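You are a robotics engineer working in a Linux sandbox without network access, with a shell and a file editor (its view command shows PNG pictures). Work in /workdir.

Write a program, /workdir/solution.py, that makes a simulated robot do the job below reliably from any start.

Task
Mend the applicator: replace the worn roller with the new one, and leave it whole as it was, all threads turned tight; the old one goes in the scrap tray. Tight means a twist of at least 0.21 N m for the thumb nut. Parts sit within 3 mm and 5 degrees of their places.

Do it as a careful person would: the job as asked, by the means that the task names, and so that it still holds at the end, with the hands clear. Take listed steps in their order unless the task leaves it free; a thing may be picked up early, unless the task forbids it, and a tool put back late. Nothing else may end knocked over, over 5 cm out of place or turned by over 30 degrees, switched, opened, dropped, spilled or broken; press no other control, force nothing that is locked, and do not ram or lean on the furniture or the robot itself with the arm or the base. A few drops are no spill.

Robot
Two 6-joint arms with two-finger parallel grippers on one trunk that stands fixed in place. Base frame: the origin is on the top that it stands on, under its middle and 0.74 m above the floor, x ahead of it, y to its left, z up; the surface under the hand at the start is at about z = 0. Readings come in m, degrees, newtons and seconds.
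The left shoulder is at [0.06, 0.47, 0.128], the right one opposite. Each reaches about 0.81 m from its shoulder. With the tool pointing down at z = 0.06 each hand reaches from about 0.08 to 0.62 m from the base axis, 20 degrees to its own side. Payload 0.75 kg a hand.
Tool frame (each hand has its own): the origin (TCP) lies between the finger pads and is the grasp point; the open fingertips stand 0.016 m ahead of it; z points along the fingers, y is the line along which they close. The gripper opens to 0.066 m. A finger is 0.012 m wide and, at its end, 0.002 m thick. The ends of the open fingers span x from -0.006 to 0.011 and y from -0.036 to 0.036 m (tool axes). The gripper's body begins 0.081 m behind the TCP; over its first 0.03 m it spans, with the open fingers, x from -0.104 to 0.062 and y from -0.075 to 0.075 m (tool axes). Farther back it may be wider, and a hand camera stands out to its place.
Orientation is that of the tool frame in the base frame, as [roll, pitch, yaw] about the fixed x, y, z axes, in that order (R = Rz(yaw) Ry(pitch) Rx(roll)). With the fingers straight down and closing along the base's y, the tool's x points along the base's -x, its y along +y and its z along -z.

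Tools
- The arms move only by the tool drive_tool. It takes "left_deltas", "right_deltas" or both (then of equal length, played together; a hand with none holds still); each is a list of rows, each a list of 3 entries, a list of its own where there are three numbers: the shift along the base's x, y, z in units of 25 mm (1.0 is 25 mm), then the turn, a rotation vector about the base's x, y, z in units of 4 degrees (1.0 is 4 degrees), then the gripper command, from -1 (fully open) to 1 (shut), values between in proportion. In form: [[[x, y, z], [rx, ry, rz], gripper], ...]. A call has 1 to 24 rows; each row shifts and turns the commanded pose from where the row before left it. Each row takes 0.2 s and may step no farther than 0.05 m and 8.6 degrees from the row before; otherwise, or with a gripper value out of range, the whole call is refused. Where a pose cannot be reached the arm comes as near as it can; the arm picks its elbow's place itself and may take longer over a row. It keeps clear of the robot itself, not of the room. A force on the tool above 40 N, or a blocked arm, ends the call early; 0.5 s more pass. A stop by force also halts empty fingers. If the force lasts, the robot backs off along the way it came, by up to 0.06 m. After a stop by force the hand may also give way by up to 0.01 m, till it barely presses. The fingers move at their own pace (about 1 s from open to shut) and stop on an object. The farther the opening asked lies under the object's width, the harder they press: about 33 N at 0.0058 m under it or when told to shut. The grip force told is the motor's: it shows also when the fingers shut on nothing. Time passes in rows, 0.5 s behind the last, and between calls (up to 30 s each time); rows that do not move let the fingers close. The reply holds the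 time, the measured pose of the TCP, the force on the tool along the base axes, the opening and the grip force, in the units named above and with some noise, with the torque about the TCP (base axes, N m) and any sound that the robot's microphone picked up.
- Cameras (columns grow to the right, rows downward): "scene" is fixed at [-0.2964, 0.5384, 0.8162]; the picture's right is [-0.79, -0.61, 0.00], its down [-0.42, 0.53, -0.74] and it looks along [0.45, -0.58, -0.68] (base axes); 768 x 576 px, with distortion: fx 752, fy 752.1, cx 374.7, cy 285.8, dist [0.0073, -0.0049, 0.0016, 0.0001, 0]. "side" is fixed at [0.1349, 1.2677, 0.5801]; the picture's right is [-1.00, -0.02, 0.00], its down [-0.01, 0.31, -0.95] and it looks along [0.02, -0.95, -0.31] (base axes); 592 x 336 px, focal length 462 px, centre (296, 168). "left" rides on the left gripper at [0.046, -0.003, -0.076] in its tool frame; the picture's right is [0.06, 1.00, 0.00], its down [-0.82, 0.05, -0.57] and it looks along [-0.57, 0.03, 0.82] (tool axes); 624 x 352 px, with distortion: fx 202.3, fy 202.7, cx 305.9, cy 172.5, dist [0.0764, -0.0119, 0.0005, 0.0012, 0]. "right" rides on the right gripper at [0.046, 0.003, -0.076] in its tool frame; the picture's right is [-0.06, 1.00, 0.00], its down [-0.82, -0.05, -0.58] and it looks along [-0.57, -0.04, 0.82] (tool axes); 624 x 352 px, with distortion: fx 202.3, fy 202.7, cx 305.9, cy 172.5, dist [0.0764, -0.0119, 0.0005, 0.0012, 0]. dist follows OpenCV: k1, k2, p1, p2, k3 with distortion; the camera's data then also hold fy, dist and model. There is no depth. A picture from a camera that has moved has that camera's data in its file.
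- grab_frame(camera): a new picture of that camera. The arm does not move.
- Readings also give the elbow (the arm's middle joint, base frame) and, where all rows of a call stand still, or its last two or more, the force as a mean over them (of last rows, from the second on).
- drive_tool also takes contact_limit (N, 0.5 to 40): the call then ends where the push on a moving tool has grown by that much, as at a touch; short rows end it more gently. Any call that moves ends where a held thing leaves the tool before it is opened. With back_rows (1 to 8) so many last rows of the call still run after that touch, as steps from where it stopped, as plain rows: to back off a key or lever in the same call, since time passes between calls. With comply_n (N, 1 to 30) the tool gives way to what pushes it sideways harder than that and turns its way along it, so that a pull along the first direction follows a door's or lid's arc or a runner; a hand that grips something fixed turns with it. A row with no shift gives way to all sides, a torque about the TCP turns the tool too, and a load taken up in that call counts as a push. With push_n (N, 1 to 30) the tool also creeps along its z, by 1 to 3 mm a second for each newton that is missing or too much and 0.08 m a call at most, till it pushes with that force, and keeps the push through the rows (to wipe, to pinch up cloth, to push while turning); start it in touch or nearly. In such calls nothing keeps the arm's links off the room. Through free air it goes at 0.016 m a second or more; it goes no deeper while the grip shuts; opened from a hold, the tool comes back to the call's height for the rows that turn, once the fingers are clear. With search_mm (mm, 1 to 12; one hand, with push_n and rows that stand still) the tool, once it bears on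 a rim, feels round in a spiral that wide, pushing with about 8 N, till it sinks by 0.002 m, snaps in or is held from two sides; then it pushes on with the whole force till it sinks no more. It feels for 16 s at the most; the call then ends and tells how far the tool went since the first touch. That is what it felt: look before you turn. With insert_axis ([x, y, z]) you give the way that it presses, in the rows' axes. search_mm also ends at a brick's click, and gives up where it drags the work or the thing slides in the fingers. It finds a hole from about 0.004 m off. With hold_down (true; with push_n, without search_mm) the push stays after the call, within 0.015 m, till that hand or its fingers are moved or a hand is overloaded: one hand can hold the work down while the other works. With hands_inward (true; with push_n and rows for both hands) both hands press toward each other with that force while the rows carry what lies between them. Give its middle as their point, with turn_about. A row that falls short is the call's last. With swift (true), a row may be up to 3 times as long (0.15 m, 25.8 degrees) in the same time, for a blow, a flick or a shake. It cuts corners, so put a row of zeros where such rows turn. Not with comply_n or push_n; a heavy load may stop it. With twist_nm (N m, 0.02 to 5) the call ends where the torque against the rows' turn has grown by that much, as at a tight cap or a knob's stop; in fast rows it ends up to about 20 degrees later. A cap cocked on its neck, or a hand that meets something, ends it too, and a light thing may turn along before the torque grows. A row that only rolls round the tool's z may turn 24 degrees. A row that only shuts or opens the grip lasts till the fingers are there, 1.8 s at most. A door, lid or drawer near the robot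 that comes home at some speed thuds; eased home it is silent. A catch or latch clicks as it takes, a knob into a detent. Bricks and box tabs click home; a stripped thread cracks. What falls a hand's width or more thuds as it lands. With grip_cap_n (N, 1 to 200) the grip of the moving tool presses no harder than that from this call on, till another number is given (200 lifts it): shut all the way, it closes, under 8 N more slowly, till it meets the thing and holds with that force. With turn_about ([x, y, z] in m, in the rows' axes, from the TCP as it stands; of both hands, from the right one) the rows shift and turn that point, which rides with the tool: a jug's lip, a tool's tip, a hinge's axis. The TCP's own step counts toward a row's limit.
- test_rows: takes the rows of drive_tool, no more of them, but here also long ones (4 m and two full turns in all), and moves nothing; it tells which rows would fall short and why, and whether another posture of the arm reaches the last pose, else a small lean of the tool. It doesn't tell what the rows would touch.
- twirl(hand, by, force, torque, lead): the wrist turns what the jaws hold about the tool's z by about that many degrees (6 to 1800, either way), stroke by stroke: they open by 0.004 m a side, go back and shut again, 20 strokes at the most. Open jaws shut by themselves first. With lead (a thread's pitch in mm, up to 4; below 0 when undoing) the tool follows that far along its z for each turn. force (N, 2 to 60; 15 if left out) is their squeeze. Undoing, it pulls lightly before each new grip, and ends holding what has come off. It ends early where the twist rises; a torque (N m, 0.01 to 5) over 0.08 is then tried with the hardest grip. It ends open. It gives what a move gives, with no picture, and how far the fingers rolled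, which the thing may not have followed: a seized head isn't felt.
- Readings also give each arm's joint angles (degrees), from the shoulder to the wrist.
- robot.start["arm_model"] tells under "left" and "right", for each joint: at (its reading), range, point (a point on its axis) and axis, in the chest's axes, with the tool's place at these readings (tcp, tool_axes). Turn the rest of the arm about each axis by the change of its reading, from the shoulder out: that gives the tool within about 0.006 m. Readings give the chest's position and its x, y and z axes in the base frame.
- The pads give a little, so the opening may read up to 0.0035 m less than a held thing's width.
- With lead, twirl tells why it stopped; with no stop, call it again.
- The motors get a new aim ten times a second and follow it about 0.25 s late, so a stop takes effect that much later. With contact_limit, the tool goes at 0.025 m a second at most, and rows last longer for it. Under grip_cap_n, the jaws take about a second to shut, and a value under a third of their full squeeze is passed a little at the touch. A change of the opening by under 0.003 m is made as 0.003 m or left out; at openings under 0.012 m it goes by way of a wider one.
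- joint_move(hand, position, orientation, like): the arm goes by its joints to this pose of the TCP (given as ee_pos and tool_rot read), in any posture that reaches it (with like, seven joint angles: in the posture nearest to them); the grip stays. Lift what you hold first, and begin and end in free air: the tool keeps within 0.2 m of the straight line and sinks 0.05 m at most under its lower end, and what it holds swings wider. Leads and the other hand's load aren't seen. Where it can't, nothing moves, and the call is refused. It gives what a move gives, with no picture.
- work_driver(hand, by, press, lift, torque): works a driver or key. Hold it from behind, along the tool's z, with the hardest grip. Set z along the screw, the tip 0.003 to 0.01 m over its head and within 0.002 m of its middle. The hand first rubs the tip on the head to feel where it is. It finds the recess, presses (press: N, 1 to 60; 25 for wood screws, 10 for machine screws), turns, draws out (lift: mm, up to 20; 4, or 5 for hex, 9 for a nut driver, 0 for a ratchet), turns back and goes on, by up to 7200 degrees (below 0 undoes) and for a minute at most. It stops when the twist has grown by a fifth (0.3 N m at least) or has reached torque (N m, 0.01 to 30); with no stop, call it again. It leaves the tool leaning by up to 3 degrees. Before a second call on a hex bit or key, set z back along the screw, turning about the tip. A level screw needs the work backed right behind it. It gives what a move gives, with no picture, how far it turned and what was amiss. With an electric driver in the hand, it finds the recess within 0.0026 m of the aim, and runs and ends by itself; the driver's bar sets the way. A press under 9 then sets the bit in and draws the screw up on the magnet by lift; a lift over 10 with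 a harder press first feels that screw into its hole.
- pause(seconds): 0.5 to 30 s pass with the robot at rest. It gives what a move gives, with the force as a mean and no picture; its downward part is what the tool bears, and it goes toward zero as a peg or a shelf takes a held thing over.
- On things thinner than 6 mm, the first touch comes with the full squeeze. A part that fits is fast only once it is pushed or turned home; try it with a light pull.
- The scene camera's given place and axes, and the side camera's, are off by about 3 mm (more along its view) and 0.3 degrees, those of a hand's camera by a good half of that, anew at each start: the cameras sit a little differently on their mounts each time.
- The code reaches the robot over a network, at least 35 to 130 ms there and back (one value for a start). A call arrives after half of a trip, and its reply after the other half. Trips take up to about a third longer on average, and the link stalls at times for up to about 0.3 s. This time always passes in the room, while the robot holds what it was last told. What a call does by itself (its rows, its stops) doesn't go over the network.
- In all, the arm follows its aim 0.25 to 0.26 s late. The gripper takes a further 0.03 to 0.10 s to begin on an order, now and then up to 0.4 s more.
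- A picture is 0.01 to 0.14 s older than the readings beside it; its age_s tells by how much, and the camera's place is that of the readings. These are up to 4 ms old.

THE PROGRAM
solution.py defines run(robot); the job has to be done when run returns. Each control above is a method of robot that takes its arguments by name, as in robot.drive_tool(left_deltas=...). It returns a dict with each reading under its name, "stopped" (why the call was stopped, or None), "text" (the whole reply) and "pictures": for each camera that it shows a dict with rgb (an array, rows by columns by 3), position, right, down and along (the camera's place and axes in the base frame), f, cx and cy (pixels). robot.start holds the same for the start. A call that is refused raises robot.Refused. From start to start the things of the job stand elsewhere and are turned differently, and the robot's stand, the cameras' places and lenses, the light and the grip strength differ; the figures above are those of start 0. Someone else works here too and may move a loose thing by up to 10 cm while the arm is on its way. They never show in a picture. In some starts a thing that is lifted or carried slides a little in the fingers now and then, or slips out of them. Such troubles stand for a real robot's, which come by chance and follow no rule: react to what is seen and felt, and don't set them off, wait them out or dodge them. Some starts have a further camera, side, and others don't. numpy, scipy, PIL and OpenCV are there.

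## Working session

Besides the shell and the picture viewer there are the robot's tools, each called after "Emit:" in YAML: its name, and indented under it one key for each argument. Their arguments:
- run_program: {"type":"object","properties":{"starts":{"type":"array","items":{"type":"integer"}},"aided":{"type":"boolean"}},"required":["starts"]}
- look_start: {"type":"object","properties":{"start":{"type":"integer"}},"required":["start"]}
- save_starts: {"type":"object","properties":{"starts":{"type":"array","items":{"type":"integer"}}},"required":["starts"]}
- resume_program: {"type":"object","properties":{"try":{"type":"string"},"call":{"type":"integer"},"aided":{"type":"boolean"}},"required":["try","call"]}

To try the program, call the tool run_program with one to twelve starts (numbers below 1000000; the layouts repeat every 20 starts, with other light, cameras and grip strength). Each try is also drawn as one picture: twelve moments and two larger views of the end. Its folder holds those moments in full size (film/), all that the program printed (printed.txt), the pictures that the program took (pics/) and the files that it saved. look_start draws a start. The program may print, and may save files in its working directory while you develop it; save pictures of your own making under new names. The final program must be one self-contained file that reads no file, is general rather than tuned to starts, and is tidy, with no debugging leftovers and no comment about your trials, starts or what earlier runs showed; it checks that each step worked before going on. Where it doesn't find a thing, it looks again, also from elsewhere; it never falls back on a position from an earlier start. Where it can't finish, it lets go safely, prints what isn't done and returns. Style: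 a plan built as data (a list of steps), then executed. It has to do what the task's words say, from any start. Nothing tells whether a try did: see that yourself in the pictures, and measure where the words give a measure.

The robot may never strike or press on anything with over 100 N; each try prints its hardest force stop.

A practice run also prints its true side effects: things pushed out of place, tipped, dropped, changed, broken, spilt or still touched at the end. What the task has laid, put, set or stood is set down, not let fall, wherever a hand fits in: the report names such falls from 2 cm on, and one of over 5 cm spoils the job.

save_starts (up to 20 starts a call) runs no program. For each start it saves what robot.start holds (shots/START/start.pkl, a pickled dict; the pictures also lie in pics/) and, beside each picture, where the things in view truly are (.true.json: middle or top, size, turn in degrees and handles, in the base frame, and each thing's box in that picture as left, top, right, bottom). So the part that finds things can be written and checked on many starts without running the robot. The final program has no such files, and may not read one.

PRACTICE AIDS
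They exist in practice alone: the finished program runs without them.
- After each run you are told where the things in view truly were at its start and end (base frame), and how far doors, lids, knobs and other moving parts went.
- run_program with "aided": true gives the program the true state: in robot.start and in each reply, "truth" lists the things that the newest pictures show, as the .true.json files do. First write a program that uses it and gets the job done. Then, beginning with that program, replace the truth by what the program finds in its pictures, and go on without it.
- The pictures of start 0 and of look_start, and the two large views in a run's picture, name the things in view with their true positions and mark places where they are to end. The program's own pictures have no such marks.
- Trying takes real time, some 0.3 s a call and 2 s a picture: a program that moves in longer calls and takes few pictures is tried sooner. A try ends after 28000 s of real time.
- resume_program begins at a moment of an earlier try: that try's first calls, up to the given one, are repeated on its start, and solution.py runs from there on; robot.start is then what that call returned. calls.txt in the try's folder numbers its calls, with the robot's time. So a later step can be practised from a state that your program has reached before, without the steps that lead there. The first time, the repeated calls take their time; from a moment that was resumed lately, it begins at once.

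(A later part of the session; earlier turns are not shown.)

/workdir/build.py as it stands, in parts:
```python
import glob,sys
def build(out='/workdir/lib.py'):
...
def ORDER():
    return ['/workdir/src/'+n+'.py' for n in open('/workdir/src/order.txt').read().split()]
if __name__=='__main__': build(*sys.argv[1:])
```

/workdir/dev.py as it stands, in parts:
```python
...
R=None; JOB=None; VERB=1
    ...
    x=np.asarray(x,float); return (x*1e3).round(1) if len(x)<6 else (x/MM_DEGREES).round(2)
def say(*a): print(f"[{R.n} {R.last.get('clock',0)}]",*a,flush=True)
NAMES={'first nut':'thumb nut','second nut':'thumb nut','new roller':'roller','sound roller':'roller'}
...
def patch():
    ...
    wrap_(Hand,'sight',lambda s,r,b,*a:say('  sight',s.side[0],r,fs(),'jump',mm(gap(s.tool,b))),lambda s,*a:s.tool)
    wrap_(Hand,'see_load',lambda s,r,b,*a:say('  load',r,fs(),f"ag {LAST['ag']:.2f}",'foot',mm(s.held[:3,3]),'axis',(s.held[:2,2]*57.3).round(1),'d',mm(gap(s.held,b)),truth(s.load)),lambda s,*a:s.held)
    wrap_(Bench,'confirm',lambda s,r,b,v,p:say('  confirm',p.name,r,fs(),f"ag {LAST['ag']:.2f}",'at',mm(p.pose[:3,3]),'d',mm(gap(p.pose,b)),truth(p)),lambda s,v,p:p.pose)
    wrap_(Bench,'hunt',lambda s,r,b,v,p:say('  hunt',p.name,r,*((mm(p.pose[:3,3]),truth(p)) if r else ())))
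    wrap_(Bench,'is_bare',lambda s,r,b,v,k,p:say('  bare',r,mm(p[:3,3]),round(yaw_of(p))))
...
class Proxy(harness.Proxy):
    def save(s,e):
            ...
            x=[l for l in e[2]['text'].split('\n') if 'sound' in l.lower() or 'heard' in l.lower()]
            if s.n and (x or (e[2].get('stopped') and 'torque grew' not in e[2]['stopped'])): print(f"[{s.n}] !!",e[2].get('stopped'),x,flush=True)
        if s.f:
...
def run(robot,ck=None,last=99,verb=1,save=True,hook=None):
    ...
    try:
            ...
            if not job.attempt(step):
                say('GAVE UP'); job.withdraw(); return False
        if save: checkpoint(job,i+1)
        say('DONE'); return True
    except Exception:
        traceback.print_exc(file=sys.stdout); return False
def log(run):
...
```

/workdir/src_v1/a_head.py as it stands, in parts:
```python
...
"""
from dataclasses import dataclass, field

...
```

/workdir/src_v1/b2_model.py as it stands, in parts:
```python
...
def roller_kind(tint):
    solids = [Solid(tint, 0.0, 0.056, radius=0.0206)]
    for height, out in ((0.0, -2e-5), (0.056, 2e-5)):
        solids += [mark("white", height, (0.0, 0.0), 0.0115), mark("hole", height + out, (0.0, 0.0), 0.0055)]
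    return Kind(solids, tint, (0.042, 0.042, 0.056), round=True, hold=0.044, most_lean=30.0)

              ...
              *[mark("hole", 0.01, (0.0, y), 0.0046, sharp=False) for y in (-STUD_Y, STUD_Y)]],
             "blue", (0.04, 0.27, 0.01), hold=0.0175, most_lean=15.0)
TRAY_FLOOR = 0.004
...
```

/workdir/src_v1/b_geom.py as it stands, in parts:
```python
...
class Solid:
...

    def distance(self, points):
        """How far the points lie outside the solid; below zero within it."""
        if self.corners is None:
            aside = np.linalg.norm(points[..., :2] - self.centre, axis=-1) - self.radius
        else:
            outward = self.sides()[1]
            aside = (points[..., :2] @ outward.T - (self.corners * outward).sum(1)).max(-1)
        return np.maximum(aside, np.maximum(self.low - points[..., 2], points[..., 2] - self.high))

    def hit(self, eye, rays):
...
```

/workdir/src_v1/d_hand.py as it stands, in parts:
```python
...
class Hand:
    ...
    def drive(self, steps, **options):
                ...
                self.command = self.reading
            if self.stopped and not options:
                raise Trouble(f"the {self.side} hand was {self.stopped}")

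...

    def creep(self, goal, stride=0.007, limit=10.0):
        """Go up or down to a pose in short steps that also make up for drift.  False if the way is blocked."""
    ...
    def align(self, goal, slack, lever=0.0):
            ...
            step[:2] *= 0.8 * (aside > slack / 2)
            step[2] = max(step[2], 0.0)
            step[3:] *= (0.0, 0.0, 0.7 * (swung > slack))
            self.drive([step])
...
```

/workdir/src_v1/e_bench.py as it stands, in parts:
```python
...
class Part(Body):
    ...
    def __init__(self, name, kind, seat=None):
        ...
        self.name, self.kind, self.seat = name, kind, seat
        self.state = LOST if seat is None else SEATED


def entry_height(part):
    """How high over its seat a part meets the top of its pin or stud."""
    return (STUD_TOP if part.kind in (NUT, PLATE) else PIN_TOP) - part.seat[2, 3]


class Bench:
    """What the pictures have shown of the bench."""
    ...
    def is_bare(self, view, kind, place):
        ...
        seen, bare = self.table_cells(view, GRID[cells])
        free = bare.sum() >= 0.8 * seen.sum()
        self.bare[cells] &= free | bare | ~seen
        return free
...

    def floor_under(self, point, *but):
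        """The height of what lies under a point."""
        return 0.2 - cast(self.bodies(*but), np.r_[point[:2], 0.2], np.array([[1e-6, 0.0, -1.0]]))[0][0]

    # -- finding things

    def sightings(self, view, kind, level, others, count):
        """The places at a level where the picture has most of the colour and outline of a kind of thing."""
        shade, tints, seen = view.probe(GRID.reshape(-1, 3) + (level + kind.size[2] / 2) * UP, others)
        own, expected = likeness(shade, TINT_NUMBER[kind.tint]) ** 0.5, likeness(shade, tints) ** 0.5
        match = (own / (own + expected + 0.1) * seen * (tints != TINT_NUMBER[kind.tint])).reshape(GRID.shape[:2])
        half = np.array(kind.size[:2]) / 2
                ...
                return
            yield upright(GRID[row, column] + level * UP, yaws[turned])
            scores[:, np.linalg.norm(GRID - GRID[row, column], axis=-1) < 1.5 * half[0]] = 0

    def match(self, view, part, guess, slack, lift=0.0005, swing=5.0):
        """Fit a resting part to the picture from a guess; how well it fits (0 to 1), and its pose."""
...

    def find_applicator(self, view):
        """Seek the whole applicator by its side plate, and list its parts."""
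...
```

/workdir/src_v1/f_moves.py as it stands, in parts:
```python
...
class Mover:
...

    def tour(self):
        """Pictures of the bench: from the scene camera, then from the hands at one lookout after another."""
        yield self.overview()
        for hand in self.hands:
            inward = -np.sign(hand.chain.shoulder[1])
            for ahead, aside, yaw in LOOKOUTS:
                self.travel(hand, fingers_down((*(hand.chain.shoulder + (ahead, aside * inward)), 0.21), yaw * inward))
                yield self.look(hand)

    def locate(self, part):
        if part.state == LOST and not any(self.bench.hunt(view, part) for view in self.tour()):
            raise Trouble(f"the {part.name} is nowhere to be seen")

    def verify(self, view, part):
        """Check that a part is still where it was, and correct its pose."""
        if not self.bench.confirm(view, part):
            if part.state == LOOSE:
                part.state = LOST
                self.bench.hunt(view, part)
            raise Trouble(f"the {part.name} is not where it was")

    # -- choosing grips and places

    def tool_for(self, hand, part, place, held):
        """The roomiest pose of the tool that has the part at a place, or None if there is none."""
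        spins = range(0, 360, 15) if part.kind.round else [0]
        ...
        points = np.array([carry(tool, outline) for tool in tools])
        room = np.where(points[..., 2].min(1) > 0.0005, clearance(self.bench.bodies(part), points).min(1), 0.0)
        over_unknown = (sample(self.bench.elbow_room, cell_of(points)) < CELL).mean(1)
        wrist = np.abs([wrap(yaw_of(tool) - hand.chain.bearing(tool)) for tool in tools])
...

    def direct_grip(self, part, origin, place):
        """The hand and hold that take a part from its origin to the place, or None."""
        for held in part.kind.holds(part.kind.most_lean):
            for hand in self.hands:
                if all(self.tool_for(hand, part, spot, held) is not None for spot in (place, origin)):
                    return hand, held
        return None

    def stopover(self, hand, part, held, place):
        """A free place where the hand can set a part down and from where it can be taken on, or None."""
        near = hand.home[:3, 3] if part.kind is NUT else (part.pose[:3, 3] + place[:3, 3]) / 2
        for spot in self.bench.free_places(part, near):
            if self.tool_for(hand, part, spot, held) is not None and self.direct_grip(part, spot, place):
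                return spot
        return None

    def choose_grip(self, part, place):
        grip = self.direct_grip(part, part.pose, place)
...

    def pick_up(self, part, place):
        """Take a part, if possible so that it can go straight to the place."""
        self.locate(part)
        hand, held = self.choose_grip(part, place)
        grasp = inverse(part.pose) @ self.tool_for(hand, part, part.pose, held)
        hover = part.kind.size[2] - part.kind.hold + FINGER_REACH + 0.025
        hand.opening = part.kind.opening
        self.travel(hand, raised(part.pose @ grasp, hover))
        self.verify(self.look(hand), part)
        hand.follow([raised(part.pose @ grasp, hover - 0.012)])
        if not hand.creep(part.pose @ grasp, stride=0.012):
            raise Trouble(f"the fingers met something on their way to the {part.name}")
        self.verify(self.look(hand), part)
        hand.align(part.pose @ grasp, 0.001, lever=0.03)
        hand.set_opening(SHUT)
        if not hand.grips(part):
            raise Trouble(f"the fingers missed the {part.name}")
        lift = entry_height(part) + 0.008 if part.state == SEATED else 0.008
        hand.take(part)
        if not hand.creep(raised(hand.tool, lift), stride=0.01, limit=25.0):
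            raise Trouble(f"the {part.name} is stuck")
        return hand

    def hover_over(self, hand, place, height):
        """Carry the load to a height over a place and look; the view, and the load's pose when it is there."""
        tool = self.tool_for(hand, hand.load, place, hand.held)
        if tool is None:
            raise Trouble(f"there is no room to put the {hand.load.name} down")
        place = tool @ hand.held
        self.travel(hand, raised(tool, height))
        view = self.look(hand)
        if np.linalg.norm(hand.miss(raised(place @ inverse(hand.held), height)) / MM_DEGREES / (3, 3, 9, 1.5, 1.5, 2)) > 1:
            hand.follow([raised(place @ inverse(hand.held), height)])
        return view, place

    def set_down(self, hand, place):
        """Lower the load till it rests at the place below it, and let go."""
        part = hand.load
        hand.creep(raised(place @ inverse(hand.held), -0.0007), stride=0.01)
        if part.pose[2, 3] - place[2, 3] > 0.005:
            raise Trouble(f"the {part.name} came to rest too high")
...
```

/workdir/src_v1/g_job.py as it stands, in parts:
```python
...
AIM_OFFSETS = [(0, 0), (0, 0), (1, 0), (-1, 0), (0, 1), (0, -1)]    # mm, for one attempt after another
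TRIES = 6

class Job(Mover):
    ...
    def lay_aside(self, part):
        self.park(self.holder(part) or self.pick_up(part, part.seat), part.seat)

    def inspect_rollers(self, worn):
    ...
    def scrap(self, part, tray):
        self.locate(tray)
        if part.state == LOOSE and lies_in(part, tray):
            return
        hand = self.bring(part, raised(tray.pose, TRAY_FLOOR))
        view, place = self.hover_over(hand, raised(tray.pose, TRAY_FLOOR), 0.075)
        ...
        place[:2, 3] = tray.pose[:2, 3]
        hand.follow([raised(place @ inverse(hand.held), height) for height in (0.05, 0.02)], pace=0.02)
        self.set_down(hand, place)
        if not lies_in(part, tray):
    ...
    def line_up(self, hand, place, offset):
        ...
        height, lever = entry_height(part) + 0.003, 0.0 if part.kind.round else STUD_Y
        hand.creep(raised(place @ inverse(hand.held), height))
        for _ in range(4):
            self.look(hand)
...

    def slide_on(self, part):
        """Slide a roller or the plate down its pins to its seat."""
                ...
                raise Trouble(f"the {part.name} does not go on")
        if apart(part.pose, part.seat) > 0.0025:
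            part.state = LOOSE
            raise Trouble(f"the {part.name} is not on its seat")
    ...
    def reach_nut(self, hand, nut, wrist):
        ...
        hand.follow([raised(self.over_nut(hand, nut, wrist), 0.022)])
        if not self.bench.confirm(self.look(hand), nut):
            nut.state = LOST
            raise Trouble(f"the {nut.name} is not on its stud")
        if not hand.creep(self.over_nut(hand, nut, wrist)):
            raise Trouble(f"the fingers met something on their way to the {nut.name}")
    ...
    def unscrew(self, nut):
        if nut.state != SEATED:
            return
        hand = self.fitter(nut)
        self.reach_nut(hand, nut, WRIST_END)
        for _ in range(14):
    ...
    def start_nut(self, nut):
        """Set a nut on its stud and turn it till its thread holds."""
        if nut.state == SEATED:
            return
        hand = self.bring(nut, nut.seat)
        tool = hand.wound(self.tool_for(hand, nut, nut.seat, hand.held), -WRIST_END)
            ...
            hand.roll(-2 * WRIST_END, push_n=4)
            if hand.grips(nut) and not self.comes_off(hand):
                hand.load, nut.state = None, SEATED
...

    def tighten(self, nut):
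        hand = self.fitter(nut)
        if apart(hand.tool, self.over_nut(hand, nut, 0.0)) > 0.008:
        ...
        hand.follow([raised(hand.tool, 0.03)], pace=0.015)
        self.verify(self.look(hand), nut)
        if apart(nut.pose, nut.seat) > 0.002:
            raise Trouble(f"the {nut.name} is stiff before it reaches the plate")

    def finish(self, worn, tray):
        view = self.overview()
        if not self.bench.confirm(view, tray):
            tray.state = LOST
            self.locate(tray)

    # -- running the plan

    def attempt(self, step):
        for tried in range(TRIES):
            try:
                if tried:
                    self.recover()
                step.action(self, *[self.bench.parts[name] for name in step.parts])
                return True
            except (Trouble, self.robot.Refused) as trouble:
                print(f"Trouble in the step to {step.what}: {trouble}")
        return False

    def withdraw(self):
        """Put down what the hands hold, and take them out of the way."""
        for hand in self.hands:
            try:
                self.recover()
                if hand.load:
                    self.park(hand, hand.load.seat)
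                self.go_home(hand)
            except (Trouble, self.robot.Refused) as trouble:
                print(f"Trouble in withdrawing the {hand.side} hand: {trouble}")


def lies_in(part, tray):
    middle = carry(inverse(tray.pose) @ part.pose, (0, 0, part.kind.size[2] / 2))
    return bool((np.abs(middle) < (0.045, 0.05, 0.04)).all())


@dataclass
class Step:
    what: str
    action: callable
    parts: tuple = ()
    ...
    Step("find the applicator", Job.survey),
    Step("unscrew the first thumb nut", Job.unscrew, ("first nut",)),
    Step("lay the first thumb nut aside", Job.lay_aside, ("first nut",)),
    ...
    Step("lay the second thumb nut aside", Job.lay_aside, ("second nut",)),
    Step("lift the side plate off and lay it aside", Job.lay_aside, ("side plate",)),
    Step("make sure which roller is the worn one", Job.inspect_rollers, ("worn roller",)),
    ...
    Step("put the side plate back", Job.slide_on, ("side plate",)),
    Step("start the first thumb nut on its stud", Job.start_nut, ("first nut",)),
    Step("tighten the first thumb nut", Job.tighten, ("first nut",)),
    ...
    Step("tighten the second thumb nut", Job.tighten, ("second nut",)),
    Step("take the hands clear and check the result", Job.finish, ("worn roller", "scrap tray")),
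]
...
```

```bash
cd /workdir && python3 - <<'EOF'
import re
def sub(path, old, new, n=1):
    s=open(path).read()
    assert s.count(old)==n, (path, old, s.count(old))
    open(path,'w').write(s.replace(old,new))

sub('src/b2_model.py','''    solids = [Solid(tint, 0.0, 0.056, radius=0.0206)]
    for height, out in ((0.0, -2e-5), (0.056, 2e-5)):
        solids += [mark("white", height, (0.0, 0.0), 0.0115), mark("hole", height + out, (0.0, 0.0), 0.0055)]
''','''    solids = [Solid(tint, 0.002, 0.054, radius=0.02095), Solid("white", 0.0, 0.056, radius=0.0106),
              *[mark("hole", height, (0.0, 0.0), 0.0056) for height in (0.0, 0.056)]]
''')
sub('src/b2_model.py','hold=0.0175, most_lean=15.0','hold=0.0168, most_lean=15.0')

sub('src/b_geom.py','''    def distance(self, points):
        """How far the points lie outside the solid; below zero within it."""
        if self.corners is None:
            aside = np.linalg.norm(points[..., :2] - self.centre, axis=-1) - self.radius
        else:
            outward = self.sides()[1]
            aside = (points[..., :2] @ outward.T - (self.corners * outward).sum(1)).max(-1)
        return np.maximum(aside, np.maximum(self.low - points[..., 2], points[..., 2] - self.high))
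''','''    def aside(self, points):
        """How far the points lie outside the solid's ground plan; below zero within it."""
        if self.corners is None:
            return np.linalg.norm(points[..., :2] - self.centre, axis=-1) - self.radius
        outward = self.sides()[1]
        return (points[..., :2] @ outward.T - (self.corners * outward).sum(1)).max(-1)

    def distance(self, points):
        return np.maximum(self.aside(points), np.maximum(self.low - points[..., 2], points[..., 2] - self.high))
''')

# ---- bench
sub('src/e_bench.py','''        free = bare.sum() >= 0.8 * seen.sum()
''','''        free = bare.sum() >= 0.8 * seen.sum() - 10
''')
sub('src/e_bench.py','''    def floor_under(self, point, *but):
        """The height of what lies under a point."""
        return 0.2 - cast(self.bodies(*but), np.r_[point[:2], 0.2], np.array([[1e-6, 0.0, -1.0]]))[0][0]
''','''    def floor(self, *but):
        """For each cell of GRID the height of what a small thing would come to rest on."""
        heights = np.zeros(GRID.shape[:2], np.float32)
        for body in self.bodies(*but, *self.robot_bodies):
            local = carry(inverse(body.pose), GRID)
            for solid in body.solids if getattr(body, "state", None) != HELD else []:
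                heights = np.maximum(heights, (solid.aside(local) < 0) * np.float32(body.pose[2, 3] + solid.high))
        return cv2.morphologyEx(heights, cv2.MORPH_OPEN, np.ones((5, 5)))
''')
sub('src/e_bench.py','''    def sightings(self, view, kind, level, others, count):
        """The places at a level where the picture has most of the colour and outline of a kind of thing."""
        shade, tints, seen = view.probe(GRID.reshape(-1, 3) + (level + kind.size[2] / 2) * UP, others)
''','''    def sightings(self, view, kind, level, others, count):
        """The places on a level or floor where the picture has most of the colour and outline of a kind of thing."""
        places = GRID + np.asarray(level)[..., None] * UP
        shade, tints, seen = view.probe(places.reshape(-1, 3) + kind.size[2] / 2 * UP, others)
''')
sub('src/e_bench.py','''upright(GRID[row, column] + level * UP, yaws[turned])''','''upright(places[row, column], yaws[turned])''')
s=open('src/e_bench.py').read()
a=s.index('    def match(self'); b=s.index('    def find_applicator')
s=s[:a]+'''    def slide_to_ends(self, view, plate, others):
        """The plate's pose slid along its length till its ends lie where its colour ends; its holes repeat."""
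        along = np.arange(-0.3, 0.3, 0.002)
        points = carry(plate, np.c_[np.full(len(along), 0.012), along, np.full(len(along), PLATE.size[2])])
        shade, tints, seen = view.probe(points, others)
        own, expected = likeness(shade, TINT_NUMBER[PLATE.tint]) ** 0.5, likeness(shade, tints) ** 0.5
        eye = view.camera[:3, 3]
        seen &= cast(others, eye, unit(points - eye))[0] > np.linalg.norm(points - eye, axis=1)
        votes = (own / (own + expected + 0.05) - 0.4) * seen * (tints != TINT_NUMBER[PLATE.tint])
        shifts = along[np.abs(along) < 0.13]
        scores = (np.abs(along - shifts[:, None]) < PLATE.size[1] / 2) @ votes - 20 * np.abs(shifts)
        return plate @ pose((0, shifts[scores.argmax()], 0))

    def match(self, view, part, guess, slack=0.006, lift=0.003, tilt=0.0, swing=5.0):
        """Fit a resting part to the picture from a guess; how well it fits (0 to 1), and its pose."""
        trial, others = Body(part.solids, guess), self.bodies(part)
        middle = carry(guess, (0, 0, part.kind.size[2] / 2))
        drift, tilt = np.radians(view.unsteady) * np.linalg.norm(middle - view.camera[:3, 3]), tilt + view.unsteady
        swing = 0.0 if part.kind.round and tilt_of(guess) < 10 else swing
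        spread = slack + drift, slack + drift, lift + drift, tilt, tilt, swing
        fit = view.fit([trial], others, pose(middle), spread)
        if part.kind is PLATE:
            fitted, trial.pose = trial.pose, self.slide_to_ends(view, trial.pose, others)
            if apart(fitted, trial.pose) > 0.001:
                fit = view.fit([trial], others, pose(trial.pose[:3, 3]), spread, search=False)
        return fit.share * view.agreement(trial, others) * (fit.edges >= 10), trial.pose

    def confirm(self, view, part):
        """Whether a part shows about where it is believed to be; if so, its pose is corrected."""
        leeway = dict(slack=0.001, swing=0.5) if part.state == SEATED else dict(tilt=5.0 * (part.pose[2, 3] > 0.01))
        score, place = self.match(view, part, part.pose, **leeway)
        if score > GOOD_MATCH:
            part.pose = place
        return score > GOOD_MATCH

    def stances(self, part, place):
        """The ways in which a part may rest at a place."""
        if part.kind is TRAY:
            return [place, spun(place, 90)]
        if part.kind is PLATE:
            return [spun(place, 180 * (abs(wrap(yaw_of(place) - yaw_of(part.pose))) > 90))]
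        radius, length = part.kind.size[0] / 2, part.kind.size[2]
        lying = pose((-length / 2, 0, radius), turn([0, 90, 0]))
        return [place] + [spun(place, yaw) @ lying for yaw in range(0, 180, 30)]

    def hunt(self, view, part):
        """Seek a part anywhere in the picture: on its seat, on the table or on other things."""
        levels = [0.0] if part.kind is TRAY else [0.0, PIN_TOP] if part.kind is PLATE else [self.floor(part)]
        places = [place for level in levels for place in self.sightings(view, part.kind, level, self.bodies(part), 3)]
        guesses = [part.seat] * (part.seat is not None) + [guess for place in places for guess in self.stances(part, place)]
        best = GOOD_MATCH, None
        for guess in guesses:
            if best[0] < 0.85:
                found = self.match(view, part, guess, slack=0.01, tilt=5.0 * (guess[2, 3] > 0.03), swing=12.0)
                best = max(best, found, key=lambda result: result[0])
        if best[1] is not None:
            part.pose = best[1]
            part.state = SEATED if part.kind is not NUT and part.is_on_seat() else LOOSE
        return best[1] is not None

'''+s[b:]
s=s.replace('''        self.state = LOST if seat is None else SEATED

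''','''        self.state = LOST if seat is None else SEATED

    def is_on_seat(self):
        return self.seat is not None and apart(self.pose, self.seat) < 0.0025 and tilt_of(self.pose) < 3

    def stands_on_table(self):
        return self.state == LOOSE and self.pose[2, 3] < 0.008 and tilt_of(self.pose) < 10

''')
open('src/e_bench.py','w').write(s)
EOF
grep -n "floor_under" src/*.py fake.py
```

```text
(no output)
```

```bash
cd /workdir && cat > ed.py <<'EOF'
def sub(path, old, new, n=1):
    path='/workdir/src/'+path+'.py'; s=open(path).read()
    assert s.count(old)==n, (path, old, s.count(old))
    open(path,'w').write(s.replace(old,new))
def cut(path, start, end, new):
    path='/workdir/src/'+path+'.py'; s=open(path).read()
    assert s.count(start)==1, (start, s.count(start))
    a=s.index(start); b=s.index(end,a+1) if end else len(s)
    open(path,'w').write(s[:a]+new+s[b:])
EOF
python3 - <<'EOF'
from ed import *
sub('e_bench','''        return self.seat is not None and apart(self.pose, self.seat) < 0.0025 and tilt_of(self.pose) < 3
''','''        leeway = (0.0025, 0.0025, 0.006 if self.kind is NUT else 0.0025)
        return self.seat is not None and tilt_of(self.pose) < 4 and (np.abs(gap(self.pose, self.seat)[:3]) < leeway).all()
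''')
sub('e_bench','''            part.state = SEATED if part.kind is not NUT and part.is_on_seat() else LOOSE
''','''            part.state = SEATED if part.is_on_seat() else LOOSE
''')
sub('d_hand','''            if self.stopped and not options:
''','''            if self.load and not self.grips(self.load):
                part, self.load = self.load, None
                part.state = LOST
                raise Trouble(f"the {part.name} slipped out of the fingers")
            if self.stopped and not options:
''')
sub('d_hand','''    def creep(self, goal''','''    def settle(self, goal):
        """Go to a pose in free air, unless the hand is about there."""
        if np.linalg.norm(self.miss(goal) / MM_DEGREES / (3, 3, 9, 1.5, 1.5, 2)) > 1:
            self.follow([goal], pace=0.02)

    def creep(self, goal''')
sub('d_hand','''            step[2] = max(step[2], 0.0)
''','''            step[2] *= step[2] > 0.0015
''')
cut('f_moves','    def tour(self)','    # -- choosing','''    def tour(self):
        """Pictures of the bench: from over a hand at work, from the scene camera, then from one lookout after another."""
        for hand in self.hands:
            if apart(hand.tool, hand.home) > 0.03:
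                hand.follow([hand.eased(raised(hand.tool, max(0.0, 0.17 - hand.tool[2, 3])))])
                yield self.look(hand)
        yield self.overview()
        for hand in self.hands:
            inward = -np.sign(hand.chain.shoulder[1])
            for ahead, aside, yaw in LOOKOUTS:
                self.travel(hand, fingers_down((*(hand.chain.shoulder + (ahead, aside * inward)), 0.21), yaw * inward))
                yield self.look(hand)

    def locate(self, part):
        if part.state == LOST and not any(self.bench.hunt(view, part) for view in self.tour()):
            raise Trouble(f"the {part.name} is nowhere to be seen")

    def verify(self, view, part):
        """Check that a part is still where it was, and correct its pose."""
        if not self.bench.confirm(view, part):
            part.state = LOST
            self.bench.hunt(view, part)
            raise Trouble(f"the {part.name} is not where it was")

''')
sub('f_moves','''        room = np.where(points[..., 2].min(1) > 0.0005, clearance(self.bench.bodies(part), points).min(1), 0.0)
''','''        above_table = points[:, outline[:, 2] < FINGER_REACH, 2].min(1) > 0.004     # the very tips may touch it
        room = clearance(self.bench.bodies(part), points).min(1) * above_table
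''')
cut('f_moves','    def direct_grip(','    def choose_grip','''    def direct_grip(self, part, origin, place):
        """The hand and plain hold that take a part from its origin to the place, or None."""
        for held in part.kind.holds(0):
            for hand in self.hands:
                if all(self.tool_for(hand, part, spot, held) is not None for spot in (place, origin)):
                    return hand, held
        return None

    def stopover(self, hand, part, held, place):
        """A free place where the hand can set a part down and from where it can go on to the place, or None."""
        near = hand.home if part.kind is NUT or place is None else (part.pose + place) / 2
        for spot in self.bench.free_places(part, near[:3, 3]):
            if self.tool_for(hand, part, spot, held) is not None and (place is None or self.direct_grip(part, spot, place)):
                return spot
        return None

''')
cut('f_moves','    def pick_up(',None,'''    def pick_up(self, part, place):
        """Take a part, if possible so that it can go straight to the place."""
        hand, held = self.choose_grip(part, place)
        grasp = inverse(part.pose) @ self.tool_for(hand, part, part.pose, held)
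        hover = part.kind.size[2] - part.kind.hold + FINGER_REACH + 0.025
        hand.opening = part.kind.opening
        self.travel(hand, raised(part.pose @ grasp, hover))
        self.verify(self.look(hand), part)
        hand.follow([raised(part.pose @ grasp, hover - 0.012)])
        if not hand.creep(part.pose @ grasp, stride=0.012):
            raise Trouble(f"the fingers met something on their way to the {part.name}")
        self.verify(self.look(hand), part)
        hand.align(part.pose @ grasp, 0.0018, lever=0.06)
        if hand.miss(part.pose @ grasp)[2] < 0:
            hand.creep(part.pose @ grasp)
        hand.set_opening(SHUT)
        if not hand.grips(part):
            raise Trouble(f"the fingers missed the {part.name}")
        lift = entry_height(part) + 0.008 if part.state == SEATED else 0.008
        hand.take(part)
        if not hand.creep(raised(hand.tool, lift), stride=0.01, limit=25.0):
            raise Trouble(f"the {part.name} is stuck")
        return hand

    def hover_over(self, hand, place, height):
        """Carry the load to a height over a place and look; the view, and the load's pose when it is there."""
        tool = self.tool_for(hand, hand.load, place, hand.held)
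        if tool is None:
            raise Trouble(f"there is no room to put the {hand.load.name} down")
        place = tool @ hand.held
        self.travel(hand, raised(tool, height))
        return self.look(hand), place

    def set_down(self, hand, place):
        """Lower the load till it is felt to rest at the place below it, and let go."""
        part, tool = hand.load, place @ inverse(hand.held)
        hand.follow([raised(tool, 0.055), raised(tool, 0.025)], pace=0.02)
        if hand.creep(raised(tool, 0.005), stride=0.01):
            hand.creep(raised(tool, -0.007), stride=0.003, limit=6.0)
        if part.pose[2, 3] - place[2, 3] > 0.012:
            raise Trouble(f"the {part.name} came to rest too high")
        self.release(hand, LOOSE, pose((*part.pose[:2, 3], place[2, 3]), place[:3, :3]))

    def release(self, hand, state, place):
        part = hand.load
        hand.let_go(state)
        part.pose = place
        hand.follow([hand.eased(raised(hand.tool, part.kind.size[2] - part.kind.hold + FINGER_REACH + 0.025))], pace=0.02)
        self.verify(self.look(hand), part)

    def park(self, hand, place=None):
        """Set the load down on the table, within reach of a hand that can take it on to the place."""
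        part, tour = hand.load, self.tour()
        for _ in range(6):
            spot = self.stopover(hand, part, hand.held, place)
            if spot is None:
                next(tour)
                continue
            view, spot = self.hover_over(hand, spot, 0.075)
            if self.bench.is_bare(view, part.kind, spot):
                return self.set_down(hand, spot)
        raise Trouble(f"there is no free place for the {part.name}")

    def bring(self, part, place):
        """Get a part into a hand that can fit it at the place, by way of the table if need be."""
        for _ in range(4):
            hand = self.holder(part) or self.pick_up(part, place)
            if hand.holds_squarely() and self.tool_for(hand, part, place, hand.held) is not None:
                return hand
            self.park(hand, place)
        raise Trouble(f"the {part.name} can't be brought to its place")

    def recover(self):
        """After trouble: let go of what is stuck or wrongly gripped, and lift the hands clear."""
        for hand in self.hands:
            if not hand.load and hand.opening == SHUT:
                hand.set_opening(min(hand.width + 0.016, FULL_OPENING))
            if hand.tool[2, 3] < 0.16 and not hand.creep(raised(hand.tool, 0.03), stride=0.012, limit=25.0) and hand.load:
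                hand.let_go(SEATED if hand.load.kind is NUT else LOST)
''')

# ---- job
sub('g_job','TRIES = 6','TRIES = 8')
sub('g_job','''        self.park(self.holder(part) or self.pick_up(part, part.seat), part.seat)
''','''        if part.state == SEATED and part.kind is NUT:
            self.unscrew(part)
        if not part.stands_on_table():
            self.park(self.holder(part) or self.pick_up(part, part.seat), part.seat)
''')
sub('g_job','''        self.locate(tray)
        if part.state == LOOSE and lies_in''','''        if part.state == LOOSE and lies_in''')
sub('g_job','''        hand.follow([raised(place @ inverse(hand.held), height) for height in (0.05, 0.02)], pace=0.02)
''','''        hand.settle(raised(place @ inverse(hand.held), 0.075))
''')
cut('g_job','        hand.creep(raised(place @ inverse(hand.held), height))\n','    def slide_on','''        for tried in range(5):
            goal = raised(place @ inverse(hand.held), height)
            miss = hand.miss(goal)
            if np.hypot(*miss[3:5]) > 1.5 or np.hypot(*miss[:2]) > 0.003:
                hand.creep(raised(hand.tool, max(miss[2] + 0.005, 0.0)))
                hand.follow([raised(goal, 0.015)])
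            elif tried and max(np.hypot(*miss[:2]), abs(np.radians(miss[5])) * lever) < 0.0007:
                break
            if abs(hand.miss(goal)[2]) > 0.0025:
                hand.creep(goal)
            else:
                hand.align(goal, 0.0005, lever)
            self.look(hand)
        return place @ inverse(hand.held)

''')
sub('g_job','''        if apart(part.pose, part.seat) > 0.0025:
''','''        if not part.is_on_seat():
''')
sub('g_job','''        if not self.bench.confirm(self.look(hand), nut):
            nut.state = LOST
            raise Trouble(f"the {nut.name} is not on its stud")
''','''        self.verify(self.look(hand), nut)
''')
sub('g_job','''        if nut.state != SEATED:
            return
        hand = self.fitter(nut)
''','''        hand = self.fitter(nut)
''')
sub('g_job','''        if nut.state == SEATED:
            return
        hand = self.bring''','''        hand = self.bring''')
sub('g_job','''            if hand.grips(nut) and not self.comes_off(hand):''','''            if not self.comes_off(hand):''')
sub('g_job','''    def tighten(self, nut):
''','''    def screw_on(self, nut):
        if nut.state != SEATED:
            self.start_nut(nut)
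''')
cut('g_job','    def finish(','def lies_in','''    def finish(self, worn, tray):
        view = self.overview()
        for part in (tray, worn):
            if not self.bench.confirm(view, part):
                part.state = LOST
                self.locate(part)
        self.scrap(worn, tray)
        for hand in self.hands:
            self.go_home(hand)

    # -- running the plan

    def attempt(self, step):
        parts = [self.bench.parts[name] for name in step.parts]
        for tried in range(TRIES):
            try:
                if tried:
                    self.recover()
                for part in parts:
                    self.locate(part)
                step.action(self, *parts)
                return True
            except (Trouble, self.robot.Refused) as trouble:
                print(f"Trouble in the step to {step.what}: {trouble}")
        return False

    def withdraw(self):
        """Put down what the hands hold, on a free place or else on what lies below, and take them away."""
        for hand in sorted(self.hands, key=lambda hand: hand.load is None):
            with suppress(Trouble, self.robot.Refused):
                self.recover()
                if hand.load:
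                    self.park(hand)
            with suppress(Trouble, self.robot.Refused):
                if hand.load:
                    hand.creep(raised(hand.tool, -hand.load.pose[2, 3]), stride=0.005)
                    hand.let_go(LOST)
                self.go_home(hand)


''')
cut('g_job','    Step("unscrew the first thumb nut"','    Step("lift the side','''    Step("unscrew the first thumb nut and lay it aside", Job.lay_aside, ("first nut",)),
    Step("unscrew the second thumb nut and lay it aside", Job.lay_aside, ("second nut",)),
''')
cut('g_job','    Step("start the first','    Step("take the hands','''    Step("screw the first thumb nut on tight", Job.screw_on, ("first nut",)),
    Step("screw the second thumb nut on tight", Job.screw_on, ("second nut",)),
''')
sub('a_head','from dataclasses','from contextlib import suppress\nfrom dataclasses')

s=open('dev.py').read()
s=s.replace('''def say(*a): print(f"[{R.n} {R.last.get('clock',0)}]",*a,flush=True)''','''OUT=[None]; CLOCK=[0]
def say(*a,loud=False):
    CLOCK[0]=R.last.get('clock',CLOCK[0]); line=f"[{R.n} {CLOCK[0]:.0f}] "+' '.join(str(x) for x in a)
    if OUT[0] is None: OUT[0]=open('log.txt','w')
    print(line,file=OUT[0],flush=True)
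    if loud: print(line[:130],flush=True)
lib.print=lambda *a:say(*[str(x).replace('Trouble in the step to','T:') for x in a],loud=True)
def bname(b): return getattr(b,'name',None) or ('frame' if b.solids is FRAME else 'trunk' if b.solids is TRUNK else 'base')
def case(kind,view,part,others,**k):
    with open('cases.pkl','ab') as f: pickle.dump(dict(n=R.n,pic=R.picn,kind=kind,name=part.name,state=part.state,pose=None if part.pose is None else part.pose.copy(),camera=view.camera.copy(),unsteady=view.unsteady,
        hidden=cv2.imencode('.png',(view.clear<1).astype(np.uint8))[1],others=[(bname(b),b.pose.copy()) for b in others],**k),f)''')
s=s.replace('''print(f"[{s.n}] !!",e[2].get('stopped'),x,flush=True)''','''say("!!",e[2].get('stopped'),x,loud=True)
            if e[2].get('pictures'): s.__dict__['picn']=s.n''')
s=s.replace('''say('GAVE UP')''','''say('GAVE UP',loud=True)''').replace('''say('DONE')''','''say(f'DONE cpu {time.process_time()-t0:.0f}',loud=True)''')
s=s.replace('''truth(s.load)),lambda s,*a:s.held)''','''truth(s.load)),lambda s,v,o:case('load',v,s.load,o,tool=s.tool) or s.held)''')
s=s.replace('''truth(p)),lambda s,v,p:p.pose)''','''truth(p)),lambda s,v,p:case('confirm',v,p,s.bodies(p)) or p.pose)''')
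s=s.replace('''*((mm(p.pose[:3,3]),truth(p)) if r else ())))''','''*((p.state,mm(p.pose[:3,3]),truth(p)) if r else ())),lambda s,v,p:case('hunt',v,p,s.bodies(p),seat=p.seat))''')
s=s.replace("traceback.print_exc(file=sys.stdout)","say(traceback.format_exc()); traceback.print_exc(limit=-2,file=sys.stdout)")
open('dev.py','w').write(s)
EOF
python3 build.py && sed -n 70,100p fake.py; mkdir -p /tmp/f0 /tmp/f1; (cd /tmp/f0 && PYTHONPATH=/workdir timeout 500 python3 /workdir/fake.py 0 > out.txt 2>&1 &) ; cd /tmp/f1 && PYTHONPATH=/workdir timeout 500 python3 /workdir/fake.py 15 2>&1 | tail; tail /tmp/f0/out.txt
```

```text
            if p and p.kind is NUT and p.turns is None and push_n and abs(p.pose[2,3]-STUD_TOP)<.003: p.turns=2180.; p.pose=pose((*s.frame.pose[:2,3]+(0,np.sign(p.pose[1,3]+.15)*STUD_Y),0))
            if p and p.turns is not None:
                p.turns+=q0[5]-q[5]; p.pose=pose((*p.pose[:2,3],NUT_SEAT+max(p.turns,0)/360*THREAD_PITCH)); h.T=max(0,-p.turns*.022)*(q[5]>q0[5])
                dz=s.true(h)[2,3]-(p.pose[2,3]-h.held[2,3]*-1)
                dz=(s.true(h)@h.held)[2,3]-p.pose[2,3]
                if p.turns>2180.5: p.turns=None; h.held=inverse(s.true(h))@p.pose
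                elif dz>.002: h.read=raised(h.read,.002-dz); h.F=-3600*(dz-.002)
                if twist_nm and h.T>twist_nm: stopped='the torque grew'; p.turns=-6; h.T=.13; break
            elif p:
                p.pose=s.true(h)@h.held
                if p.pose[2,3]<0 and tilt_of(p.pose)<20: h.read=raised(h.read,-p.pose[2,3]); p.pose=s.true(h)@h.held
                if s.drop and s.drop(s,h,p): h.load=None; h.w=0; stopped='the thing left the tool'; break
            pts=carry(s.true(h),gripper_points(h.w))
            for b in [s.frame]+s.parts+s.fixed:
                if b is not p and b.distance(pts).min()<-.003: print('!! FAKE touch',getattr(b,'name','fixed'),side,(s.true(h)[:3,3]*1e3).round(),round(b.distance(pts).min()*1e3))
        if push_n or stopped: h.cmd=h.read
        return s.reply(stopped=stopped)
if __name__=='__main__':
    import dev
    os.makedirs('/tmp/f',exist_ok=True); os.chdir('/tmp/f')
    for n in sys.argv[1:]: dev.run(Fake(int(n)),save=False)
Traceback (most recent call last):
  File "/workdir/fake.py", line 2, in <module>
    import pickle, json, glob, sys, os, numpy as np, cv2
ModuleNotFoundError: No module named 'cv2'
Traceback (most recent call last):
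  File "/workdir/fake.py", line 2, in <module>
    import pickle, json, glob, sys, os, numpy as np, cv2
ModuleNotFoundError: No module named 'cv2'
```

```bash
cd /workdir && sed -i "s#os.makedirs('/tmp/f',exist_ok=True); os.chdir('/tmp/f')#d='/tmp/f'+sys.argv[1]; os.system(f'rm -rf {d}; mkdir {d}'); os.chdir(d)#" fake.py && sed -i 's#if p.pose\[2,3\]<0 and tilt_of(p.pose)<20: h.read=raised(h.read,-p.pose\[2,3\]); p.pose=s.true(h)@h.held#fl=.004*lies_in(p,s.parts[-1])\n                if p.pose[2,3]<fl and tilt_of(p.pose)<20: h.F=3600*(fl-p.pose[2,3]); h.read=raised(h.read,fl-p.pose[2,3]); p.pose=s.true(h)@h.held#' fake.py && (timeout 500 python3 fake.py 0 > /tmp/out0.txt 2>&1 &) ; timeout 500 python3 fake.py 15 2>&1 | tail; sleep 5; tail /tmp/out0.txt
```

```text
!! FAKE touch fixed right [130. -35. 112.] -13
!! FAKE touch fixed right [130. -35. 112.] -13
!! FAKE touch fixed right [130. -35. 112.] -11
!! FAKE touch fixed right [130. -35. 112.] -15
!! FAKE touch fixed right [130. -35. 111.] -9
!! FAKE touch fixed right [130. -35. 111.] -13
!! FAKE touch fixed right [130. -35. 111.] -11
!! FAKE touch fixed right [130. -35. 110.] -15
!! FAKE touch fixed right [130. -35. 110.] -9
[360 524] DONE cpu 123
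```

```bash
cd /workdir && tail -2 /tmp/out0.txt; cat solution.py
```

```text
[380 534] DONE cpu 132
import sys; sys.path.insert(0,'/workdir')
import dev
def run(robot): dev.run(robot)
```

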